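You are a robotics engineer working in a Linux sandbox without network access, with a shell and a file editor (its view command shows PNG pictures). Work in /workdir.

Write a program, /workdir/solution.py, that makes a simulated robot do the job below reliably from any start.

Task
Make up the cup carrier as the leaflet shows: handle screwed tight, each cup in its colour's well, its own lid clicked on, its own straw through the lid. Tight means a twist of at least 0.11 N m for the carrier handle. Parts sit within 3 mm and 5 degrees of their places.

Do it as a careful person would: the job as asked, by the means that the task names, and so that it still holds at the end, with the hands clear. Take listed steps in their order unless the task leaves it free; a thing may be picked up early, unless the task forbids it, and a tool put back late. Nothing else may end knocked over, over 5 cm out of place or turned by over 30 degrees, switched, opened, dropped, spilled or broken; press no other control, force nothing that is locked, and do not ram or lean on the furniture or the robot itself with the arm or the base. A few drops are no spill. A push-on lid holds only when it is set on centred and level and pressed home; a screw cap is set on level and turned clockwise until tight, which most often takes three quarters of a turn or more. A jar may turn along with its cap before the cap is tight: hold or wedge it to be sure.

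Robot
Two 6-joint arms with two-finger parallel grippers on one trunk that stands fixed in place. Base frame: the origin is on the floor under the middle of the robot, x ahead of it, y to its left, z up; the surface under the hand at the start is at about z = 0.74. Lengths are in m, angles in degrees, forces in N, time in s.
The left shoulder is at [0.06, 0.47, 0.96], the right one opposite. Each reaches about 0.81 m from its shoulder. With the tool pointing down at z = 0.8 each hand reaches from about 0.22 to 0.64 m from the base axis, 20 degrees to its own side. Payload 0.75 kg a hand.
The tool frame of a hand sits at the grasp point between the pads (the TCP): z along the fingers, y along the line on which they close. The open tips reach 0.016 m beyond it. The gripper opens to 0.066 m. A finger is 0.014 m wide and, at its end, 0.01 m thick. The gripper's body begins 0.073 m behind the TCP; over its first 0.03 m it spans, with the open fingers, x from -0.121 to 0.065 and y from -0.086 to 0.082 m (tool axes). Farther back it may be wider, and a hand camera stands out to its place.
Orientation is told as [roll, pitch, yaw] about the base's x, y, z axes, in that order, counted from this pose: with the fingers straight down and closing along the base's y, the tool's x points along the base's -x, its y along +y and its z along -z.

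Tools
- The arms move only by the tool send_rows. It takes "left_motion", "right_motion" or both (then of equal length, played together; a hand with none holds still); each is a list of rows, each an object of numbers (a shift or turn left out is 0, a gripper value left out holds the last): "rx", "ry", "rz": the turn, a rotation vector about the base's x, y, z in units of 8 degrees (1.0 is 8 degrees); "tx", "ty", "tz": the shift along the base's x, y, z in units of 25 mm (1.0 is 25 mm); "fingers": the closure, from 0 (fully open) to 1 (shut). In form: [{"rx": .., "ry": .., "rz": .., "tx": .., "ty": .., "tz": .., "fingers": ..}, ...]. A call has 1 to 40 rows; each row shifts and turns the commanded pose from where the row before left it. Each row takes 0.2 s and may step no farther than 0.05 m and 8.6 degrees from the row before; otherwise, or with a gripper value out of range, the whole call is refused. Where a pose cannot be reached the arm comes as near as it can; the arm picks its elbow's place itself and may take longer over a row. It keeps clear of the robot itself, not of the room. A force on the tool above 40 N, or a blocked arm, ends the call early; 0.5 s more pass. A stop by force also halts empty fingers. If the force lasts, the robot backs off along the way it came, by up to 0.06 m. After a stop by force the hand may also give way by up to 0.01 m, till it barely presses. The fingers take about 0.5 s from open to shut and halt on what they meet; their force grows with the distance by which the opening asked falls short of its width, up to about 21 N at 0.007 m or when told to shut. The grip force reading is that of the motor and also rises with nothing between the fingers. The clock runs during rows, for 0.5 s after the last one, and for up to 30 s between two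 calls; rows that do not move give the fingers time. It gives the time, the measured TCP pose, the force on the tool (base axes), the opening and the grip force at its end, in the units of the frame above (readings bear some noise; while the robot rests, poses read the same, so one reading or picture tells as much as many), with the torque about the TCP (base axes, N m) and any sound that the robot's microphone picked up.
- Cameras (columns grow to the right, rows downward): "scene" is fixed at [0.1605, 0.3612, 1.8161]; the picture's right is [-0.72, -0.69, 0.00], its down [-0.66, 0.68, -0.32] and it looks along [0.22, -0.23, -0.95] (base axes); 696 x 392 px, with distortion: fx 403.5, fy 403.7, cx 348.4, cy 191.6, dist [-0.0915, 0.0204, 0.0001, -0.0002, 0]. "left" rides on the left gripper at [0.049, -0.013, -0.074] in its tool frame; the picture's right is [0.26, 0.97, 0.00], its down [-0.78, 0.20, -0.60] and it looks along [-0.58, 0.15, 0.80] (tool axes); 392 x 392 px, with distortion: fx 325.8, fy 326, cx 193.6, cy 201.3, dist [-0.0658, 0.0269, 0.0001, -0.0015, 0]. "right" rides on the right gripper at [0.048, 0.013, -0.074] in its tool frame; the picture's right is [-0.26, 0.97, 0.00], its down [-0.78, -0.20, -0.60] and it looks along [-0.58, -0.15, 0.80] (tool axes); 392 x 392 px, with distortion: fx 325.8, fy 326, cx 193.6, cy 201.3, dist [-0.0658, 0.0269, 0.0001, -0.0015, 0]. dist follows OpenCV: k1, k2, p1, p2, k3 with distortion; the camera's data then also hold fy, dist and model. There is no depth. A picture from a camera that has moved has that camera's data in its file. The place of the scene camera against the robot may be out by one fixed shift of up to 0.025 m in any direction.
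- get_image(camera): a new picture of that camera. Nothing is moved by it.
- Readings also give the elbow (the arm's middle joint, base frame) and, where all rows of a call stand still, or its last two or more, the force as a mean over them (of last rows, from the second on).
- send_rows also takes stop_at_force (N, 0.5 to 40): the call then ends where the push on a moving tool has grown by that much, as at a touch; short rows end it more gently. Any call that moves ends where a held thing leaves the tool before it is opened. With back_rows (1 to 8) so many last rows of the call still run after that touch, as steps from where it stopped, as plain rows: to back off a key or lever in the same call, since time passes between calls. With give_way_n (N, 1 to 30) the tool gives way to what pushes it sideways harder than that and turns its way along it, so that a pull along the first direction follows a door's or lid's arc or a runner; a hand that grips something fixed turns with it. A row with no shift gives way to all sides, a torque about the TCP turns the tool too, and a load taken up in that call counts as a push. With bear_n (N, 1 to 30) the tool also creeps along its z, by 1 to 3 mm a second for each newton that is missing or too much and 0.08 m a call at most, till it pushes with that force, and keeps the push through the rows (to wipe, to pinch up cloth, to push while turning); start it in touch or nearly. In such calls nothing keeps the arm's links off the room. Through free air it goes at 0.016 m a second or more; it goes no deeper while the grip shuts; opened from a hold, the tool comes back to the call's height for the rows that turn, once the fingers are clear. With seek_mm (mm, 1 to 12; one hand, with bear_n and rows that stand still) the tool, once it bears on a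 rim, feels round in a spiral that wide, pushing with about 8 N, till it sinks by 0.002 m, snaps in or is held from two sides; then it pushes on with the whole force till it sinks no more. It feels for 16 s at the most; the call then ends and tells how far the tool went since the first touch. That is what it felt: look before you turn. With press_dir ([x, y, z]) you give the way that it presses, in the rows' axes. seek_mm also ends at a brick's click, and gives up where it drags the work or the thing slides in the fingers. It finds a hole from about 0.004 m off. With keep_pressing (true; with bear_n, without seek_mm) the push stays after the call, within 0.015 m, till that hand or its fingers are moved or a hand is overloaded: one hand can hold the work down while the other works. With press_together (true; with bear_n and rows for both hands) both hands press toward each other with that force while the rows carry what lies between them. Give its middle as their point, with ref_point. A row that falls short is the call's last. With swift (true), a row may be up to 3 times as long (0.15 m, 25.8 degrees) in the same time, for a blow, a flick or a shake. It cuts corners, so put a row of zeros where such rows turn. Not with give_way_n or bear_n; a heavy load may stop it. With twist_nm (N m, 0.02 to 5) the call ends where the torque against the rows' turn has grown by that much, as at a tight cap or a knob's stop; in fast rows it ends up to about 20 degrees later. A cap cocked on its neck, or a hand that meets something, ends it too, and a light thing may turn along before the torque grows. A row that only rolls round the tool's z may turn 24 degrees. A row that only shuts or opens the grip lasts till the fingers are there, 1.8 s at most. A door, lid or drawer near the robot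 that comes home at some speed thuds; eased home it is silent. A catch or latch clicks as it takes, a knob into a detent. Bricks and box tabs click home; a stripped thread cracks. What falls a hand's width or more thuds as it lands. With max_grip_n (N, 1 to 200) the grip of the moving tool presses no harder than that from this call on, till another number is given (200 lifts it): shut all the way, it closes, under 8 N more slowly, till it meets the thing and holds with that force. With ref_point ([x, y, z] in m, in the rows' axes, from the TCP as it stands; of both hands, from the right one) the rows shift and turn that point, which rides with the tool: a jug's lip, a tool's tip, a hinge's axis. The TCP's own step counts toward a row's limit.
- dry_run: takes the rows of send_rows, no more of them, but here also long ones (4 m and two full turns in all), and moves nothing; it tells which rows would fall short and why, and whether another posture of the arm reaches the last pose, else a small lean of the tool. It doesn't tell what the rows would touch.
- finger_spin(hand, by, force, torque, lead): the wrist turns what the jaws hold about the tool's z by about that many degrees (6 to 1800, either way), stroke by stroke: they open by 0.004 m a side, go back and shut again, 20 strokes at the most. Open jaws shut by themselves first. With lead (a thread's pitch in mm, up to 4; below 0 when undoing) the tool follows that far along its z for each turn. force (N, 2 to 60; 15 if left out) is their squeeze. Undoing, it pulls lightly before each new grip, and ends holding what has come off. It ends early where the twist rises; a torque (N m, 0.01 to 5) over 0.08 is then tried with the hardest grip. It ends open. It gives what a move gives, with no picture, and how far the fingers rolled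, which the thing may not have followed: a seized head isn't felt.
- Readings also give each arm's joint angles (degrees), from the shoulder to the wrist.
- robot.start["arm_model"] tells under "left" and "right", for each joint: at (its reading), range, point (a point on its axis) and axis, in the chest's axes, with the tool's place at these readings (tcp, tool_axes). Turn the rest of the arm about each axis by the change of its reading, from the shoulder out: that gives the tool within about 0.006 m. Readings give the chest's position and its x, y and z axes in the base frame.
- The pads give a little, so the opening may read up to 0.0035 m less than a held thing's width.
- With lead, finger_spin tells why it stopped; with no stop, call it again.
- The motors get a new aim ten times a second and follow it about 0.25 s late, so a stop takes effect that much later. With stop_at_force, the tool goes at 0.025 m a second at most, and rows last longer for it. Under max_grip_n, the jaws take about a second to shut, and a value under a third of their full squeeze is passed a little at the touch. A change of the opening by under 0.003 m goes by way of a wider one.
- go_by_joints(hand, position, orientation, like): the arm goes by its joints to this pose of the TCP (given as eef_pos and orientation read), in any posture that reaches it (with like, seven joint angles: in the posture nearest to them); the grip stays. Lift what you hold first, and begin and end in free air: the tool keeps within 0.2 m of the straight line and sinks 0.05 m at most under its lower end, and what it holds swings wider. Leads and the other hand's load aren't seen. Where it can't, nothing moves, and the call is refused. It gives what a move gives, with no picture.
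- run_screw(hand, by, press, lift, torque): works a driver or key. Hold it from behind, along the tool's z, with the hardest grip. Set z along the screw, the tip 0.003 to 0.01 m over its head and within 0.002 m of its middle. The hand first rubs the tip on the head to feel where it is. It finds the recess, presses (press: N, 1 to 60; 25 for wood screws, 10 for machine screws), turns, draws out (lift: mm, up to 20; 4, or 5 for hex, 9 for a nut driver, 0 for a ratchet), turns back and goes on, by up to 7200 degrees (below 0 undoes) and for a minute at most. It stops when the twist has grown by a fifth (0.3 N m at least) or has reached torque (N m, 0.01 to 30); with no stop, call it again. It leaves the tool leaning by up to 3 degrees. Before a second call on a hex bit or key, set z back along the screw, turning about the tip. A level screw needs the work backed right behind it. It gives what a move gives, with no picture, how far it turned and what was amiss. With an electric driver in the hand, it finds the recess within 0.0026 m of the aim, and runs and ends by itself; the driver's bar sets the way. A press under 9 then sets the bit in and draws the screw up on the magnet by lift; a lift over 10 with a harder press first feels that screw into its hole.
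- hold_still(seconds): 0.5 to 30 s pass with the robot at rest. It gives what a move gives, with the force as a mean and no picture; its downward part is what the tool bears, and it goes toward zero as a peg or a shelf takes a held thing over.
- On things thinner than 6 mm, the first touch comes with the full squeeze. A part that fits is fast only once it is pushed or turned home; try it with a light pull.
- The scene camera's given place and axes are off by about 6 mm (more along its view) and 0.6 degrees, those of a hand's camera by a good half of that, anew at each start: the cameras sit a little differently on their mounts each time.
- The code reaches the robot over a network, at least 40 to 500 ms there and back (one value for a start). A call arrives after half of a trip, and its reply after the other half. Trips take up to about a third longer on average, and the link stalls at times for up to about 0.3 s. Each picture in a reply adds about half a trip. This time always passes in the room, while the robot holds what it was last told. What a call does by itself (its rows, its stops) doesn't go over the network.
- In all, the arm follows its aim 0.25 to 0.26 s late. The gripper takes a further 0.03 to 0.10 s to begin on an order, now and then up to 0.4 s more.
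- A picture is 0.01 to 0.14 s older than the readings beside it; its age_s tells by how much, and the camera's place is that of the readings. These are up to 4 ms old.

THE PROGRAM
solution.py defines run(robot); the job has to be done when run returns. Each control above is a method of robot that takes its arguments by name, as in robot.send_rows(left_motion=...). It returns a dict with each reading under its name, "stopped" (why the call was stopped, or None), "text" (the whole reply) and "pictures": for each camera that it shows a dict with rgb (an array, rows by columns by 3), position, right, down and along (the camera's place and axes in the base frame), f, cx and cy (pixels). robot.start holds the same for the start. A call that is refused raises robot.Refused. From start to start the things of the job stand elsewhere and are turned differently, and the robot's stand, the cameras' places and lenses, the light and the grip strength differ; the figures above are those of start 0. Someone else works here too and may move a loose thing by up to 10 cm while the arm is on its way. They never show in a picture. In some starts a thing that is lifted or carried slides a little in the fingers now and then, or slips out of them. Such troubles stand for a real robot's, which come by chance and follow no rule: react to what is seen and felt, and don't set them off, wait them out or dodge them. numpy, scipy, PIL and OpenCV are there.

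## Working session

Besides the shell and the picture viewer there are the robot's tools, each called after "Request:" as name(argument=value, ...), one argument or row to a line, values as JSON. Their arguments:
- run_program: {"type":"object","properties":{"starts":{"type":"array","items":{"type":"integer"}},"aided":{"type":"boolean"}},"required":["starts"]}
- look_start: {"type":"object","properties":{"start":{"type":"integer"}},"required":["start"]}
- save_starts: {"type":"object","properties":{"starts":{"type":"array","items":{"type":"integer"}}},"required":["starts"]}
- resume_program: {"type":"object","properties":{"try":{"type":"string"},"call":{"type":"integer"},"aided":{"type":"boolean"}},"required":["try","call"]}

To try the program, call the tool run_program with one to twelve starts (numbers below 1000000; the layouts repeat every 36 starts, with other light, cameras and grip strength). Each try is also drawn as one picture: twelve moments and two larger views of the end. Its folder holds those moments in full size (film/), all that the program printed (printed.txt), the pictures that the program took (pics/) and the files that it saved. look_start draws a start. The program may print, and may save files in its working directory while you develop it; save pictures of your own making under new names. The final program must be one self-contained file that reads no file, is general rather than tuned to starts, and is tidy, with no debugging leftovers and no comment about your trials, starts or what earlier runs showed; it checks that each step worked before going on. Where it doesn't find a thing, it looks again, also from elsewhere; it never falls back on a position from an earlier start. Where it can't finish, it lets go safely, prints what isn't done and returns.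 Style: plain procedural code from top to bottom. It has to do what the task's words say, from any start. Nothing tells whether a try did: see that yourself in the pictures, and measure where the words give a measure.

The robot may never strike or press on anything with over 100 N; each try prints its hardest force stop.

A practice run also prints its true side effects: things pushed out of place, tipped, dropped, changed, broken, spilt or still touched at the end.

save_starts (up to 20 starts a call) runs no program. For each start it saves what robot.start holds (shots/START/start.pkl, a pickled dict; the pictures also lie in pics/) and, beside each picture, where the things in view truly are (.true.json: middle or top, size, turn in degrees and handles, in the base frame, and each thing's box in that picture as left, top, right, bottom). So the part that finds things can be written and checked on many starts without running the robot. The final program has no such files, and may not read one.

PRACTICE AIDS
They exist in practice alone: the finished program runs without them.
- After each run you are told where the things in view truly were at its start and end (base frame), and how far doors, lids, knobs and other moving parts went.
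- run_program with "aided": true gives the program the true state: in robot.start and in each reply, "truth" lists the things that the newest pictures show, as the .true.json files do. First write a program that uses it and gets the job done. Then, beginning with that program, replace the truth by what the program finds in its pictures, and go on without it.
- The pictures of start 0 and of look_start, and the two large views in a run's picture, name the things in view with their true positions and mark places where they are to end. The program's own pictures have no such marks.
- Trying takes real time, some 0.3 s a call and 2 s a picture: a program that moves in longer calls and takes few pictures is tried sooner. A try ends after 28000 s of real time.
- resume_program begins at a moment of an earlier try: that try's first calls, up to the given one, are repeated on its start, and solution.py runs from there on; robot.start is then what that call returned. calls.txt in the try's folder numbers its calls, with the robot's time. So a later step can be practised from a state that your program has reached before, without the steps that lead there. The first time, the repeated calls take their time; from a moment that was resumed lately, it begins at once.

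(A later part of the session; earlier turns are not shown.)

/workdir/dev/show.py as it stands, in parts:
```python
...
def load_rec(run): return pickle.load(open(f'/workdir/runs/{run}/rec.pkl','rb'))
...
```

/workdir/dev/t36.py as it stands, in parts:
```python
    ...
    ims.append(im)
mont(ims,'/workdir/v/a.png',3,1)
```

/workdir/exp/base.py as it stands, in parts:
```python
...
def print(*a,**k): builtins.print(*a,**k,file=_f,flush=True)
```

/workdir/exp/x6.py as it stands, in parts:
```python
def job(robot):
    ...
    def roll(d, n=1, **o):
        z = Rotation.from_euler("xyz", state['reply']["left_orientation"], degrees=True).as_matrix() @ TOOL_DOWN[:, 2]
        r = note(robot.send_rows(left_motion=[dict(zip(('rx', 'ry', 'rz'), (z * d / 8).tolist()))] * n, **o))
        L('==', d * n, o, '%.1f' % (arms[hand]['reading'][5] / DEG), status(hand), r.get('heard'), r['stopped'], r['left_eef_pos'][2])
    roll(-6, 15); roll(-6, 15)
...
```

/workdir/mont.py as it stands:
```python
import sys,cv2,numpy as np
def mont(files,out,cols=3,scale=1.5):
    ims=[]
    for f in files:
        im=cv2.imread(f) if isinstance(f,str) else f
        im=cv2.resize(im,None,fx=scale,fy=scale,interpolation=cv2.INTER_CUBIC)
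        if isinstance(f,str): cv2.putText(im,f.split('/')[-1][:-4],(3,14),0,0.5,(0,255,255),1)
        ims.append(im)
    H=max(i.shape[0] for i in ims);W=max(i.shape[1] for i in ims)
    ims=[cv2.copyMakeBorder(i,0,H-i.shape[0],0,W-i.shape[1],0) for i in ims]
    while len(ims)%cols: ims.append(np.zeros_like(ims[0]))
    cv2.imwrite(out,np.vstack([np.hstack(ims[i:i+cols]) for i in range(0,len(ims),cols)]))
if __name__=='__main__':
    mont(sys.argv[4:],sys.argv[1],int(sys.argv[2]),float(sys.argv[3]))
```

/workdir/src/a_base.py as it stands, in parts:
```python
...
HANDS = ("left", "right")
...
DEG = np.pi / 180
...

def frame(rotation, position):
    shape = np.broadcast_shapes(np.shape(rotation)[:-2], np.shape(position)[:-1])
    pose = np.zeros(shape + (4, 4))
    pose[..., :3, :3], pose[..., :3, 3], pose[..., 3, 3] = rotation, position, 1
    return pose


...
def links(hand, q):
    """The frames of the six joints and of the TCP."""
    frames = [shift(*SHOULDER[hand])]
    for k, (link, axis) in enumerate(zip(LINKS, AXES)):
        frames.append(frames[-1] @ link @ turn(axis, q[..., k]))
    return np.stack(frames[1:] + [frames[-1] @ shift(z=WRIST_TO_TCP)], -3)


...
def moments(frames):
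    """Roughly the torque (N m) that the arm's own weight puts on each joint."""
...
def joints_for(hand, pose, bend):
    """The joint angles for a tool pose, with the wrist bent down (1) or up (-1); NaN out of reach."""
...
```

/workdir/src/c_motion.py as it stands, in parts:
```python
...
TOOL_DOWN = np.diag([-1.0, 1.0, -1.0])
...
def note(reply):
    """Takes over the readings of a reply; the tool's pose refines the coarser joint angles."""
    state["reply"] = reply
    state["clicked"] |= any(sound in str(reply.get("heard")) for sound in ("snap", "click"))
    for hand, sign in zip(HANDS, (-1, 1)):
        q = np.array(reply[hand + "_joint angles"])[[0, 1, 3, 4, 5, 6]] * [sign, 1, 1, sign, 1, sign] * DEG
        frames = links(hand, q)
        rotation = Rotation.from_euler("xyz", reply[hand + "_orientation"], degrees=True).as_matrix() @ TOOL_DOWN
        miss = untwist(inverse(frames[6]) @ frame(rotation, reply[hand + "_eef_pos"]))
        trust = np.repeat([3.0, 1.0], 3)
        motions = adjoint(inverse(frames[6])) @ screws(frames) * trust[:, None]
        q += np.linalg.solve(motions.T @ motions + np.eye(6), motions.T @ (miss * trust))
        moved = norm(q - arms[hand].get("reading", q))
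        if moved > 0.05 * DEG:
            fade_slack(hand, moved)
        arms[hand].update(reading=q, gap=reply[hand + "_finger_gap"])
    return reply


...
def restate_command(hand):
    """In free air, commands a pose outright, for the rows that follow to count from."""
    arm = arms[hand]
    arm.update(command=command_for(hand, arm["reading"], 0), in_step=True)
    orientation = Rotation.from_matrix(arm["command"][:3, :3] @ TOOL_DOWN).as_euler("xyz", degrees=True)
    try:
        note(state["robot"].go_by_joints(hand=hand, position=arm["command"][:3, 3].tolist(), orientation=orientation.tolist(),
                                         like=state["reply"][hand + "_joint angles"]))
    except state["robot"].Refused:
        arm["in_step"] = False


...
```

```bash
cd /workdir/dev; cat > t39.py <<'E'
from show import *
def data(run):
    rec=load_rec(run); cmd={}; out=[]; q0={}; gap={}
    for i,e in enumerate(rec):
        if 'r' not in e or 'left_eef_pos' not in e['r']: continue
        k,r=e['k'],e['r']
        q={h:np.array(r[h+'_joint angles'])[[0,1,3,4,5,6]]*[s,1,1,s,1,s]*DEG for h,s in zip(HANDS,(-1,1))}
        if e['name']=='go_by_joints': cmd[k['hand']]=frame(Rotation.from_euler('xyz',k['orientation'],degrees=True).as_matrix()@TOOL_DOWN,k['position'])
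        for h in HANDS:
            rows=k.get(h+'_motion')
            if rows and h in cmd and 'tx' in rows[0]:
                Ts=[]
                for row in rows:
                    cmd[h]=frame(Rotation.from_rotvec(np.array([row[a] for a in('rx','ry','rz')])*8*DEG).as_matrix()@cmd[h][:3,:3],cmd[h][:3,3]+np.array([row[a] for a in('tx','ty','tz')])*.025); Ts.append(cmd[h])
                if len(rows)<40 and len(rows)>=4 and not r['stopped']:
                    c=joints_for(h,np.array(Ts[-2:]),np.sign(q[h][4]))
                    out.append((i,h,q[h],q[h]-q0[h],c[0]-q[h],np.sign((c[0]-c[1])[1])*np.array([1]),c[0]-c[1],moments(links(h,q[h])),r[h+'_finger_gap']))
            if r['stopped']: cmd.pop(h,None)
        q0=q
    return out
W=420; ims=[]
for run in sys.argv[1:]:
  D=data(run)
  for j in (1,2):
    for h in HANDS:
        im=np.full((W,W,3),255,np.uint8)
        for d in D:
            if d[1]!=h or abs(d[3][j])<.3*DEG or np.sign(d[3][j])!=np.sign(d[6][j]): continue
            col=(0,0,255) if d[6][j]>0 else (255,0,0)
            cv2.circle(im,(int(-d[7][j]/14*W),int(W/2-(d[4][j]/DEG+.7)*W/4)),3,col,-1 if d[8]>.035 else 1)
        for y in (-2,-1,0,1): cv2.line(im,(0,int(W/2-(y+.7)*W/4)),(W,int(W/2-(y+.7)*W/4)),(0,0,0) if y==0 else (200,200,200))
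        cv2.putText(im,f'{run} {h} j{j}',(3,16),0,.5,(0,0,0),1); ims.append(im)
mont(ims,'/workdir/v/a.png',4,1)
E
python3 t39.py 022_start14 012_start0 012_start18
```

```text
(no output)
```

View /workdir/v/a.png

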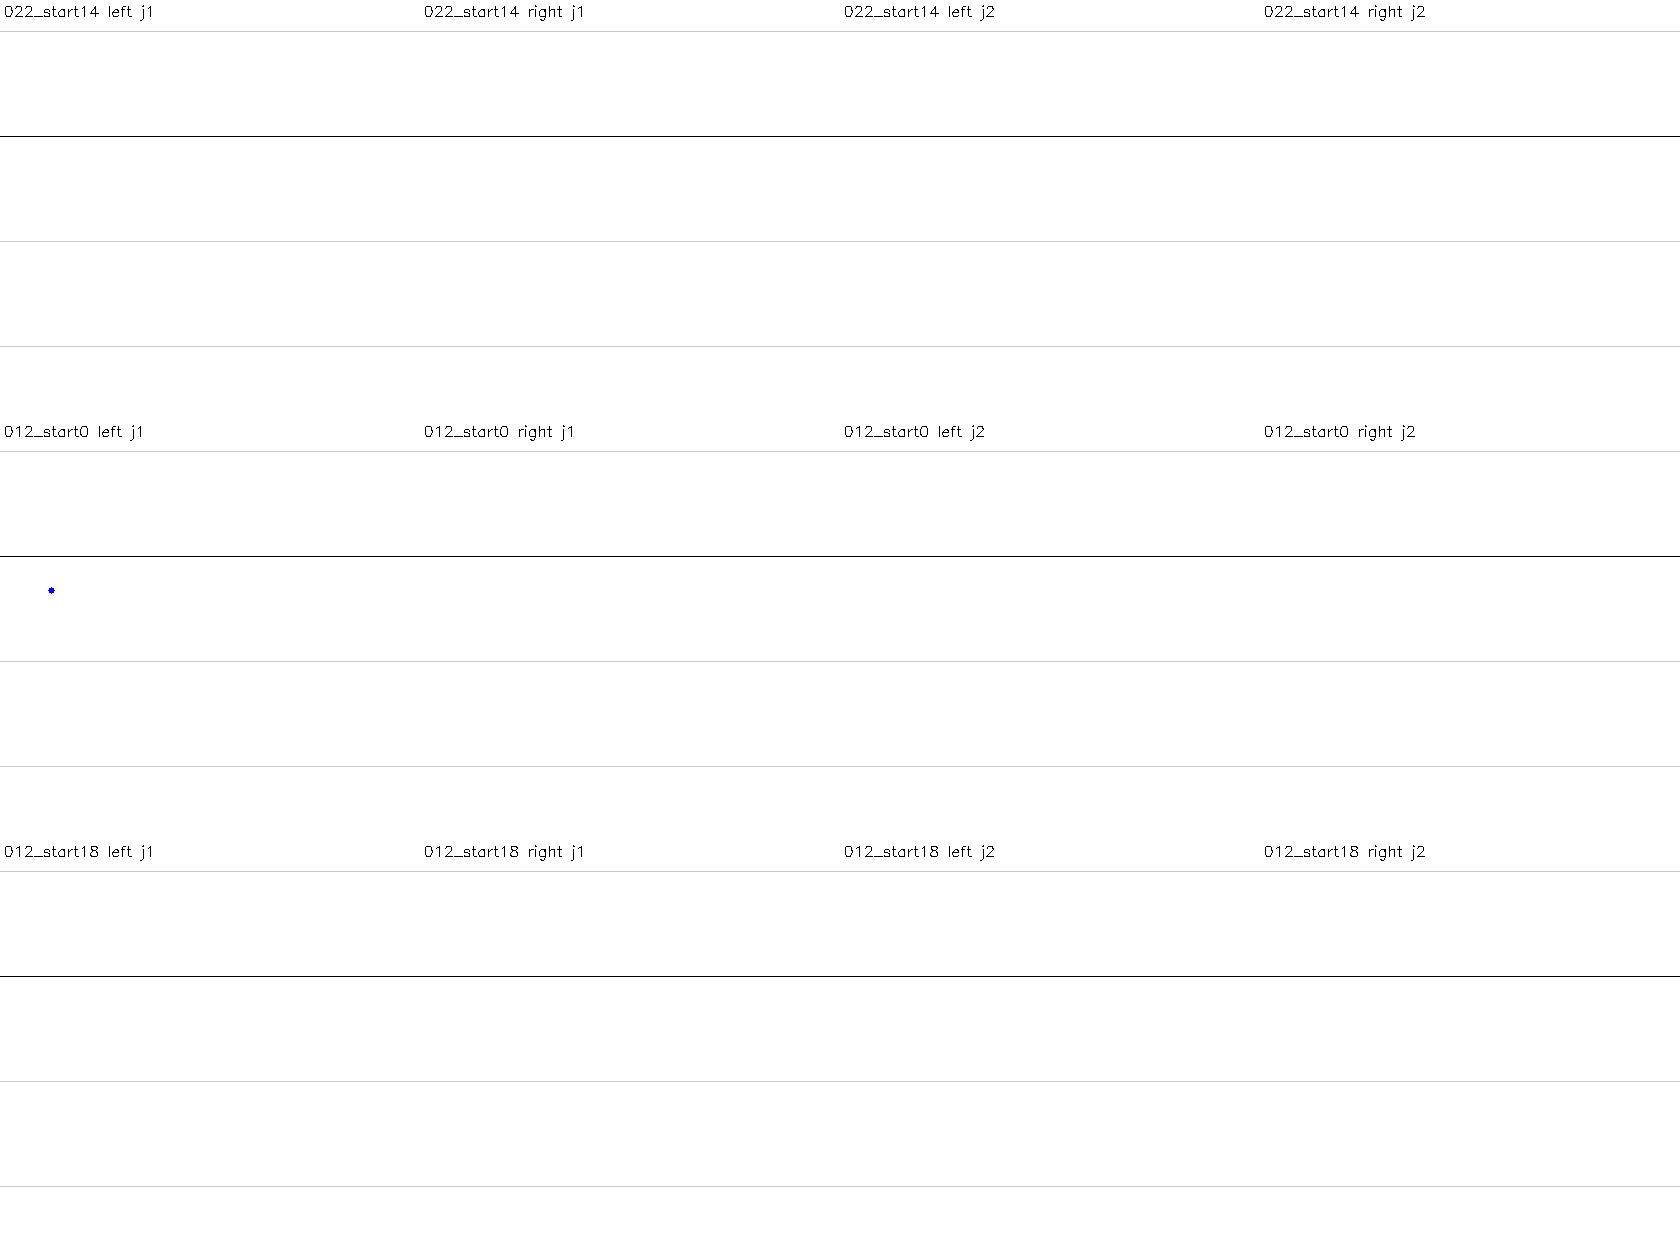

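```bash
cd /workdir/dev; sed -i 's/int(-d\[7\]\[j\]\/14\*W)/int(abs(d[7][j])\/12*W)/; s/W=420/W=300/' t39.py; python3 t39.py 022_start14 012_start0 012_start18
```

```text
(no output)
```

View /workdir/v/a.png

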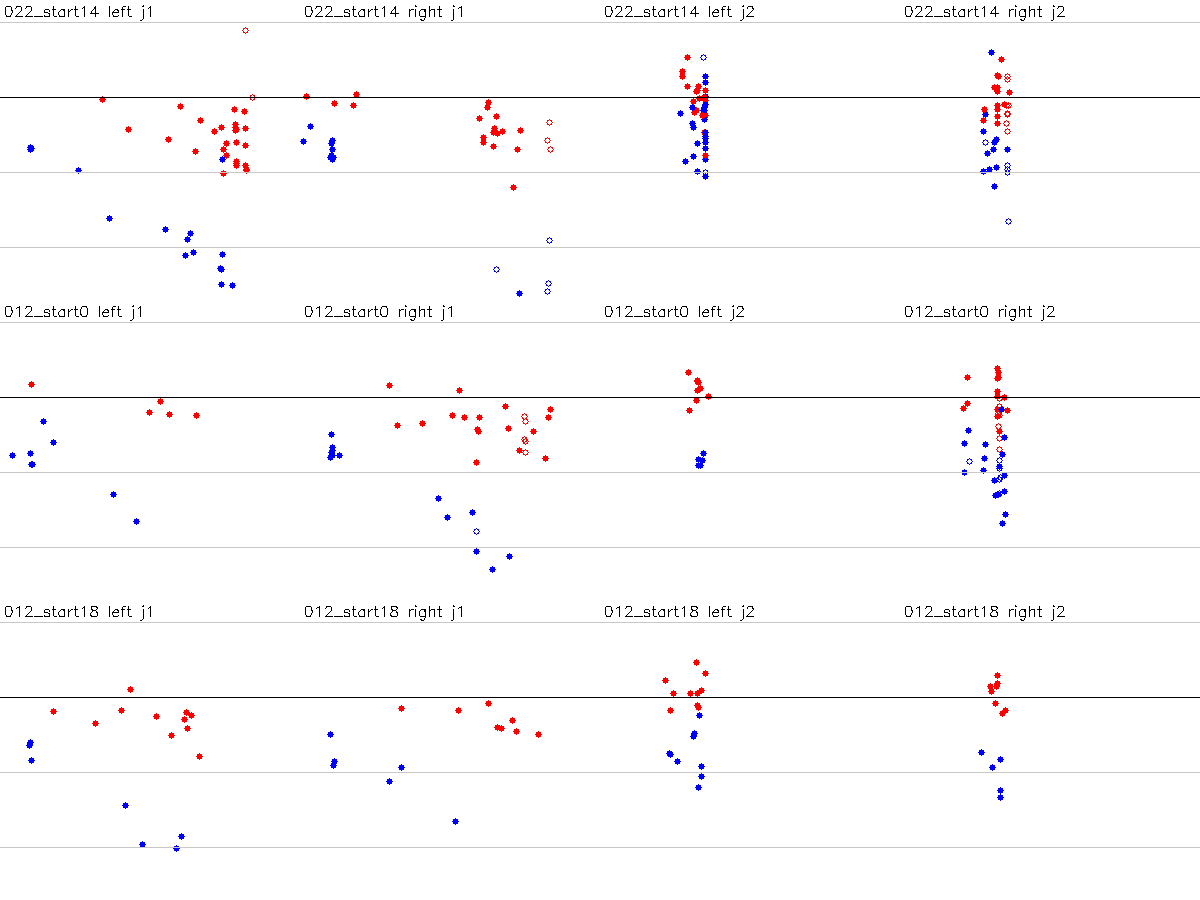

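```bash
cd /workdir/dev; cat > t40.py <<'E'
import sys
runs=sys.argv[1:]; sys.argv=sys.argv[:1]
exec(open('t39.py').read().split('W=300')[0])
D={r:data(r) for r in runs}
np.set_printoptions(precision=3,suppress=True)
for j in range(6):
  for label,sel in [('all',runs)]+([(r,[r]) for r in runs] if j==1 else []):
    rows=[d for r in sel for d in D[r] if abs(d[3][j])>1*DEG and np.sign(d[3][j])==np.sign(d[6][j]) and d[2][2]>55*DEG and d[8]>.035 and not np.isnan(d[4][j])]
    m=np.array([d[7][j] for d in rows]); s=np.array([np.sign(d[6][j]) for d in rows]); y=np.array([d[4][j] for d in rows])/DEG
    A=np.c_[np.ones(len(m)),m,s,s*abs(m)]; w=np.ones(len(m))
    for _ in range(10):
        c=np.linalg.solve((A.T*w)@A+np.diag([1,.5,.01,.5]),(A.T*w)@y); r=y-A@c; w=1/(1+(r/.25)**2)
    print(j,label,len(m),c,'m %.1f..%.1f'%(m.min(),m.max()),'mad %.2f'%(1.48*np.median(abs(r))))
E
python3 t40.py 022_start14 022_start0 012_start0 012_start18 010_start0 010_start18
```

```text
0 all 180 [0.012 0.    0.128 0.   ] m -0.0..-0.0 mad 0.17
1 all 199 [-0.203 -0.127  0.249  0.071] m -1.7..9.5 mad 0.17
1 022_start14 51 [-0.158 -0.143  0.263  0.068] m 0.1..9.5 mad 0.18
1 022_start0 37 [-0.246 -0.114  0.183  0.083] m -0.5..8.0 mad 0.16
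1 012_start0 37 [-0.087 -0.138  0.411  0.049] m -1.7..8.8 mad 0.20
1 012_start18 27 [-0.173 -0.131  0.23   0.08 ] m 1.2..8.1 mad 0.14
1 010_start0 25 [-0.064 -0.146  0.417  0.033] m -0.8..8.7 mad 0.18
1 010_start18 22 [-0.216 -0.121  0.218  0.075] m 1.2..8.8 mad 0.12
2 all 199 [-0.021 -0.094  0.674 -0.073] m 2.6..4.4 mad 0.26
3 all 189 [-0.007 -0.381  0.173  0.152] m -0.6..0.8 mad 0.17
4 all 193 [-0.044 -0.256  0.142  0.053] m -0.5..0.6 mad 0.20
5 all 186 [0.023 0.    0.12  0.   ] m -0.0..0.0 mad 0.30
```

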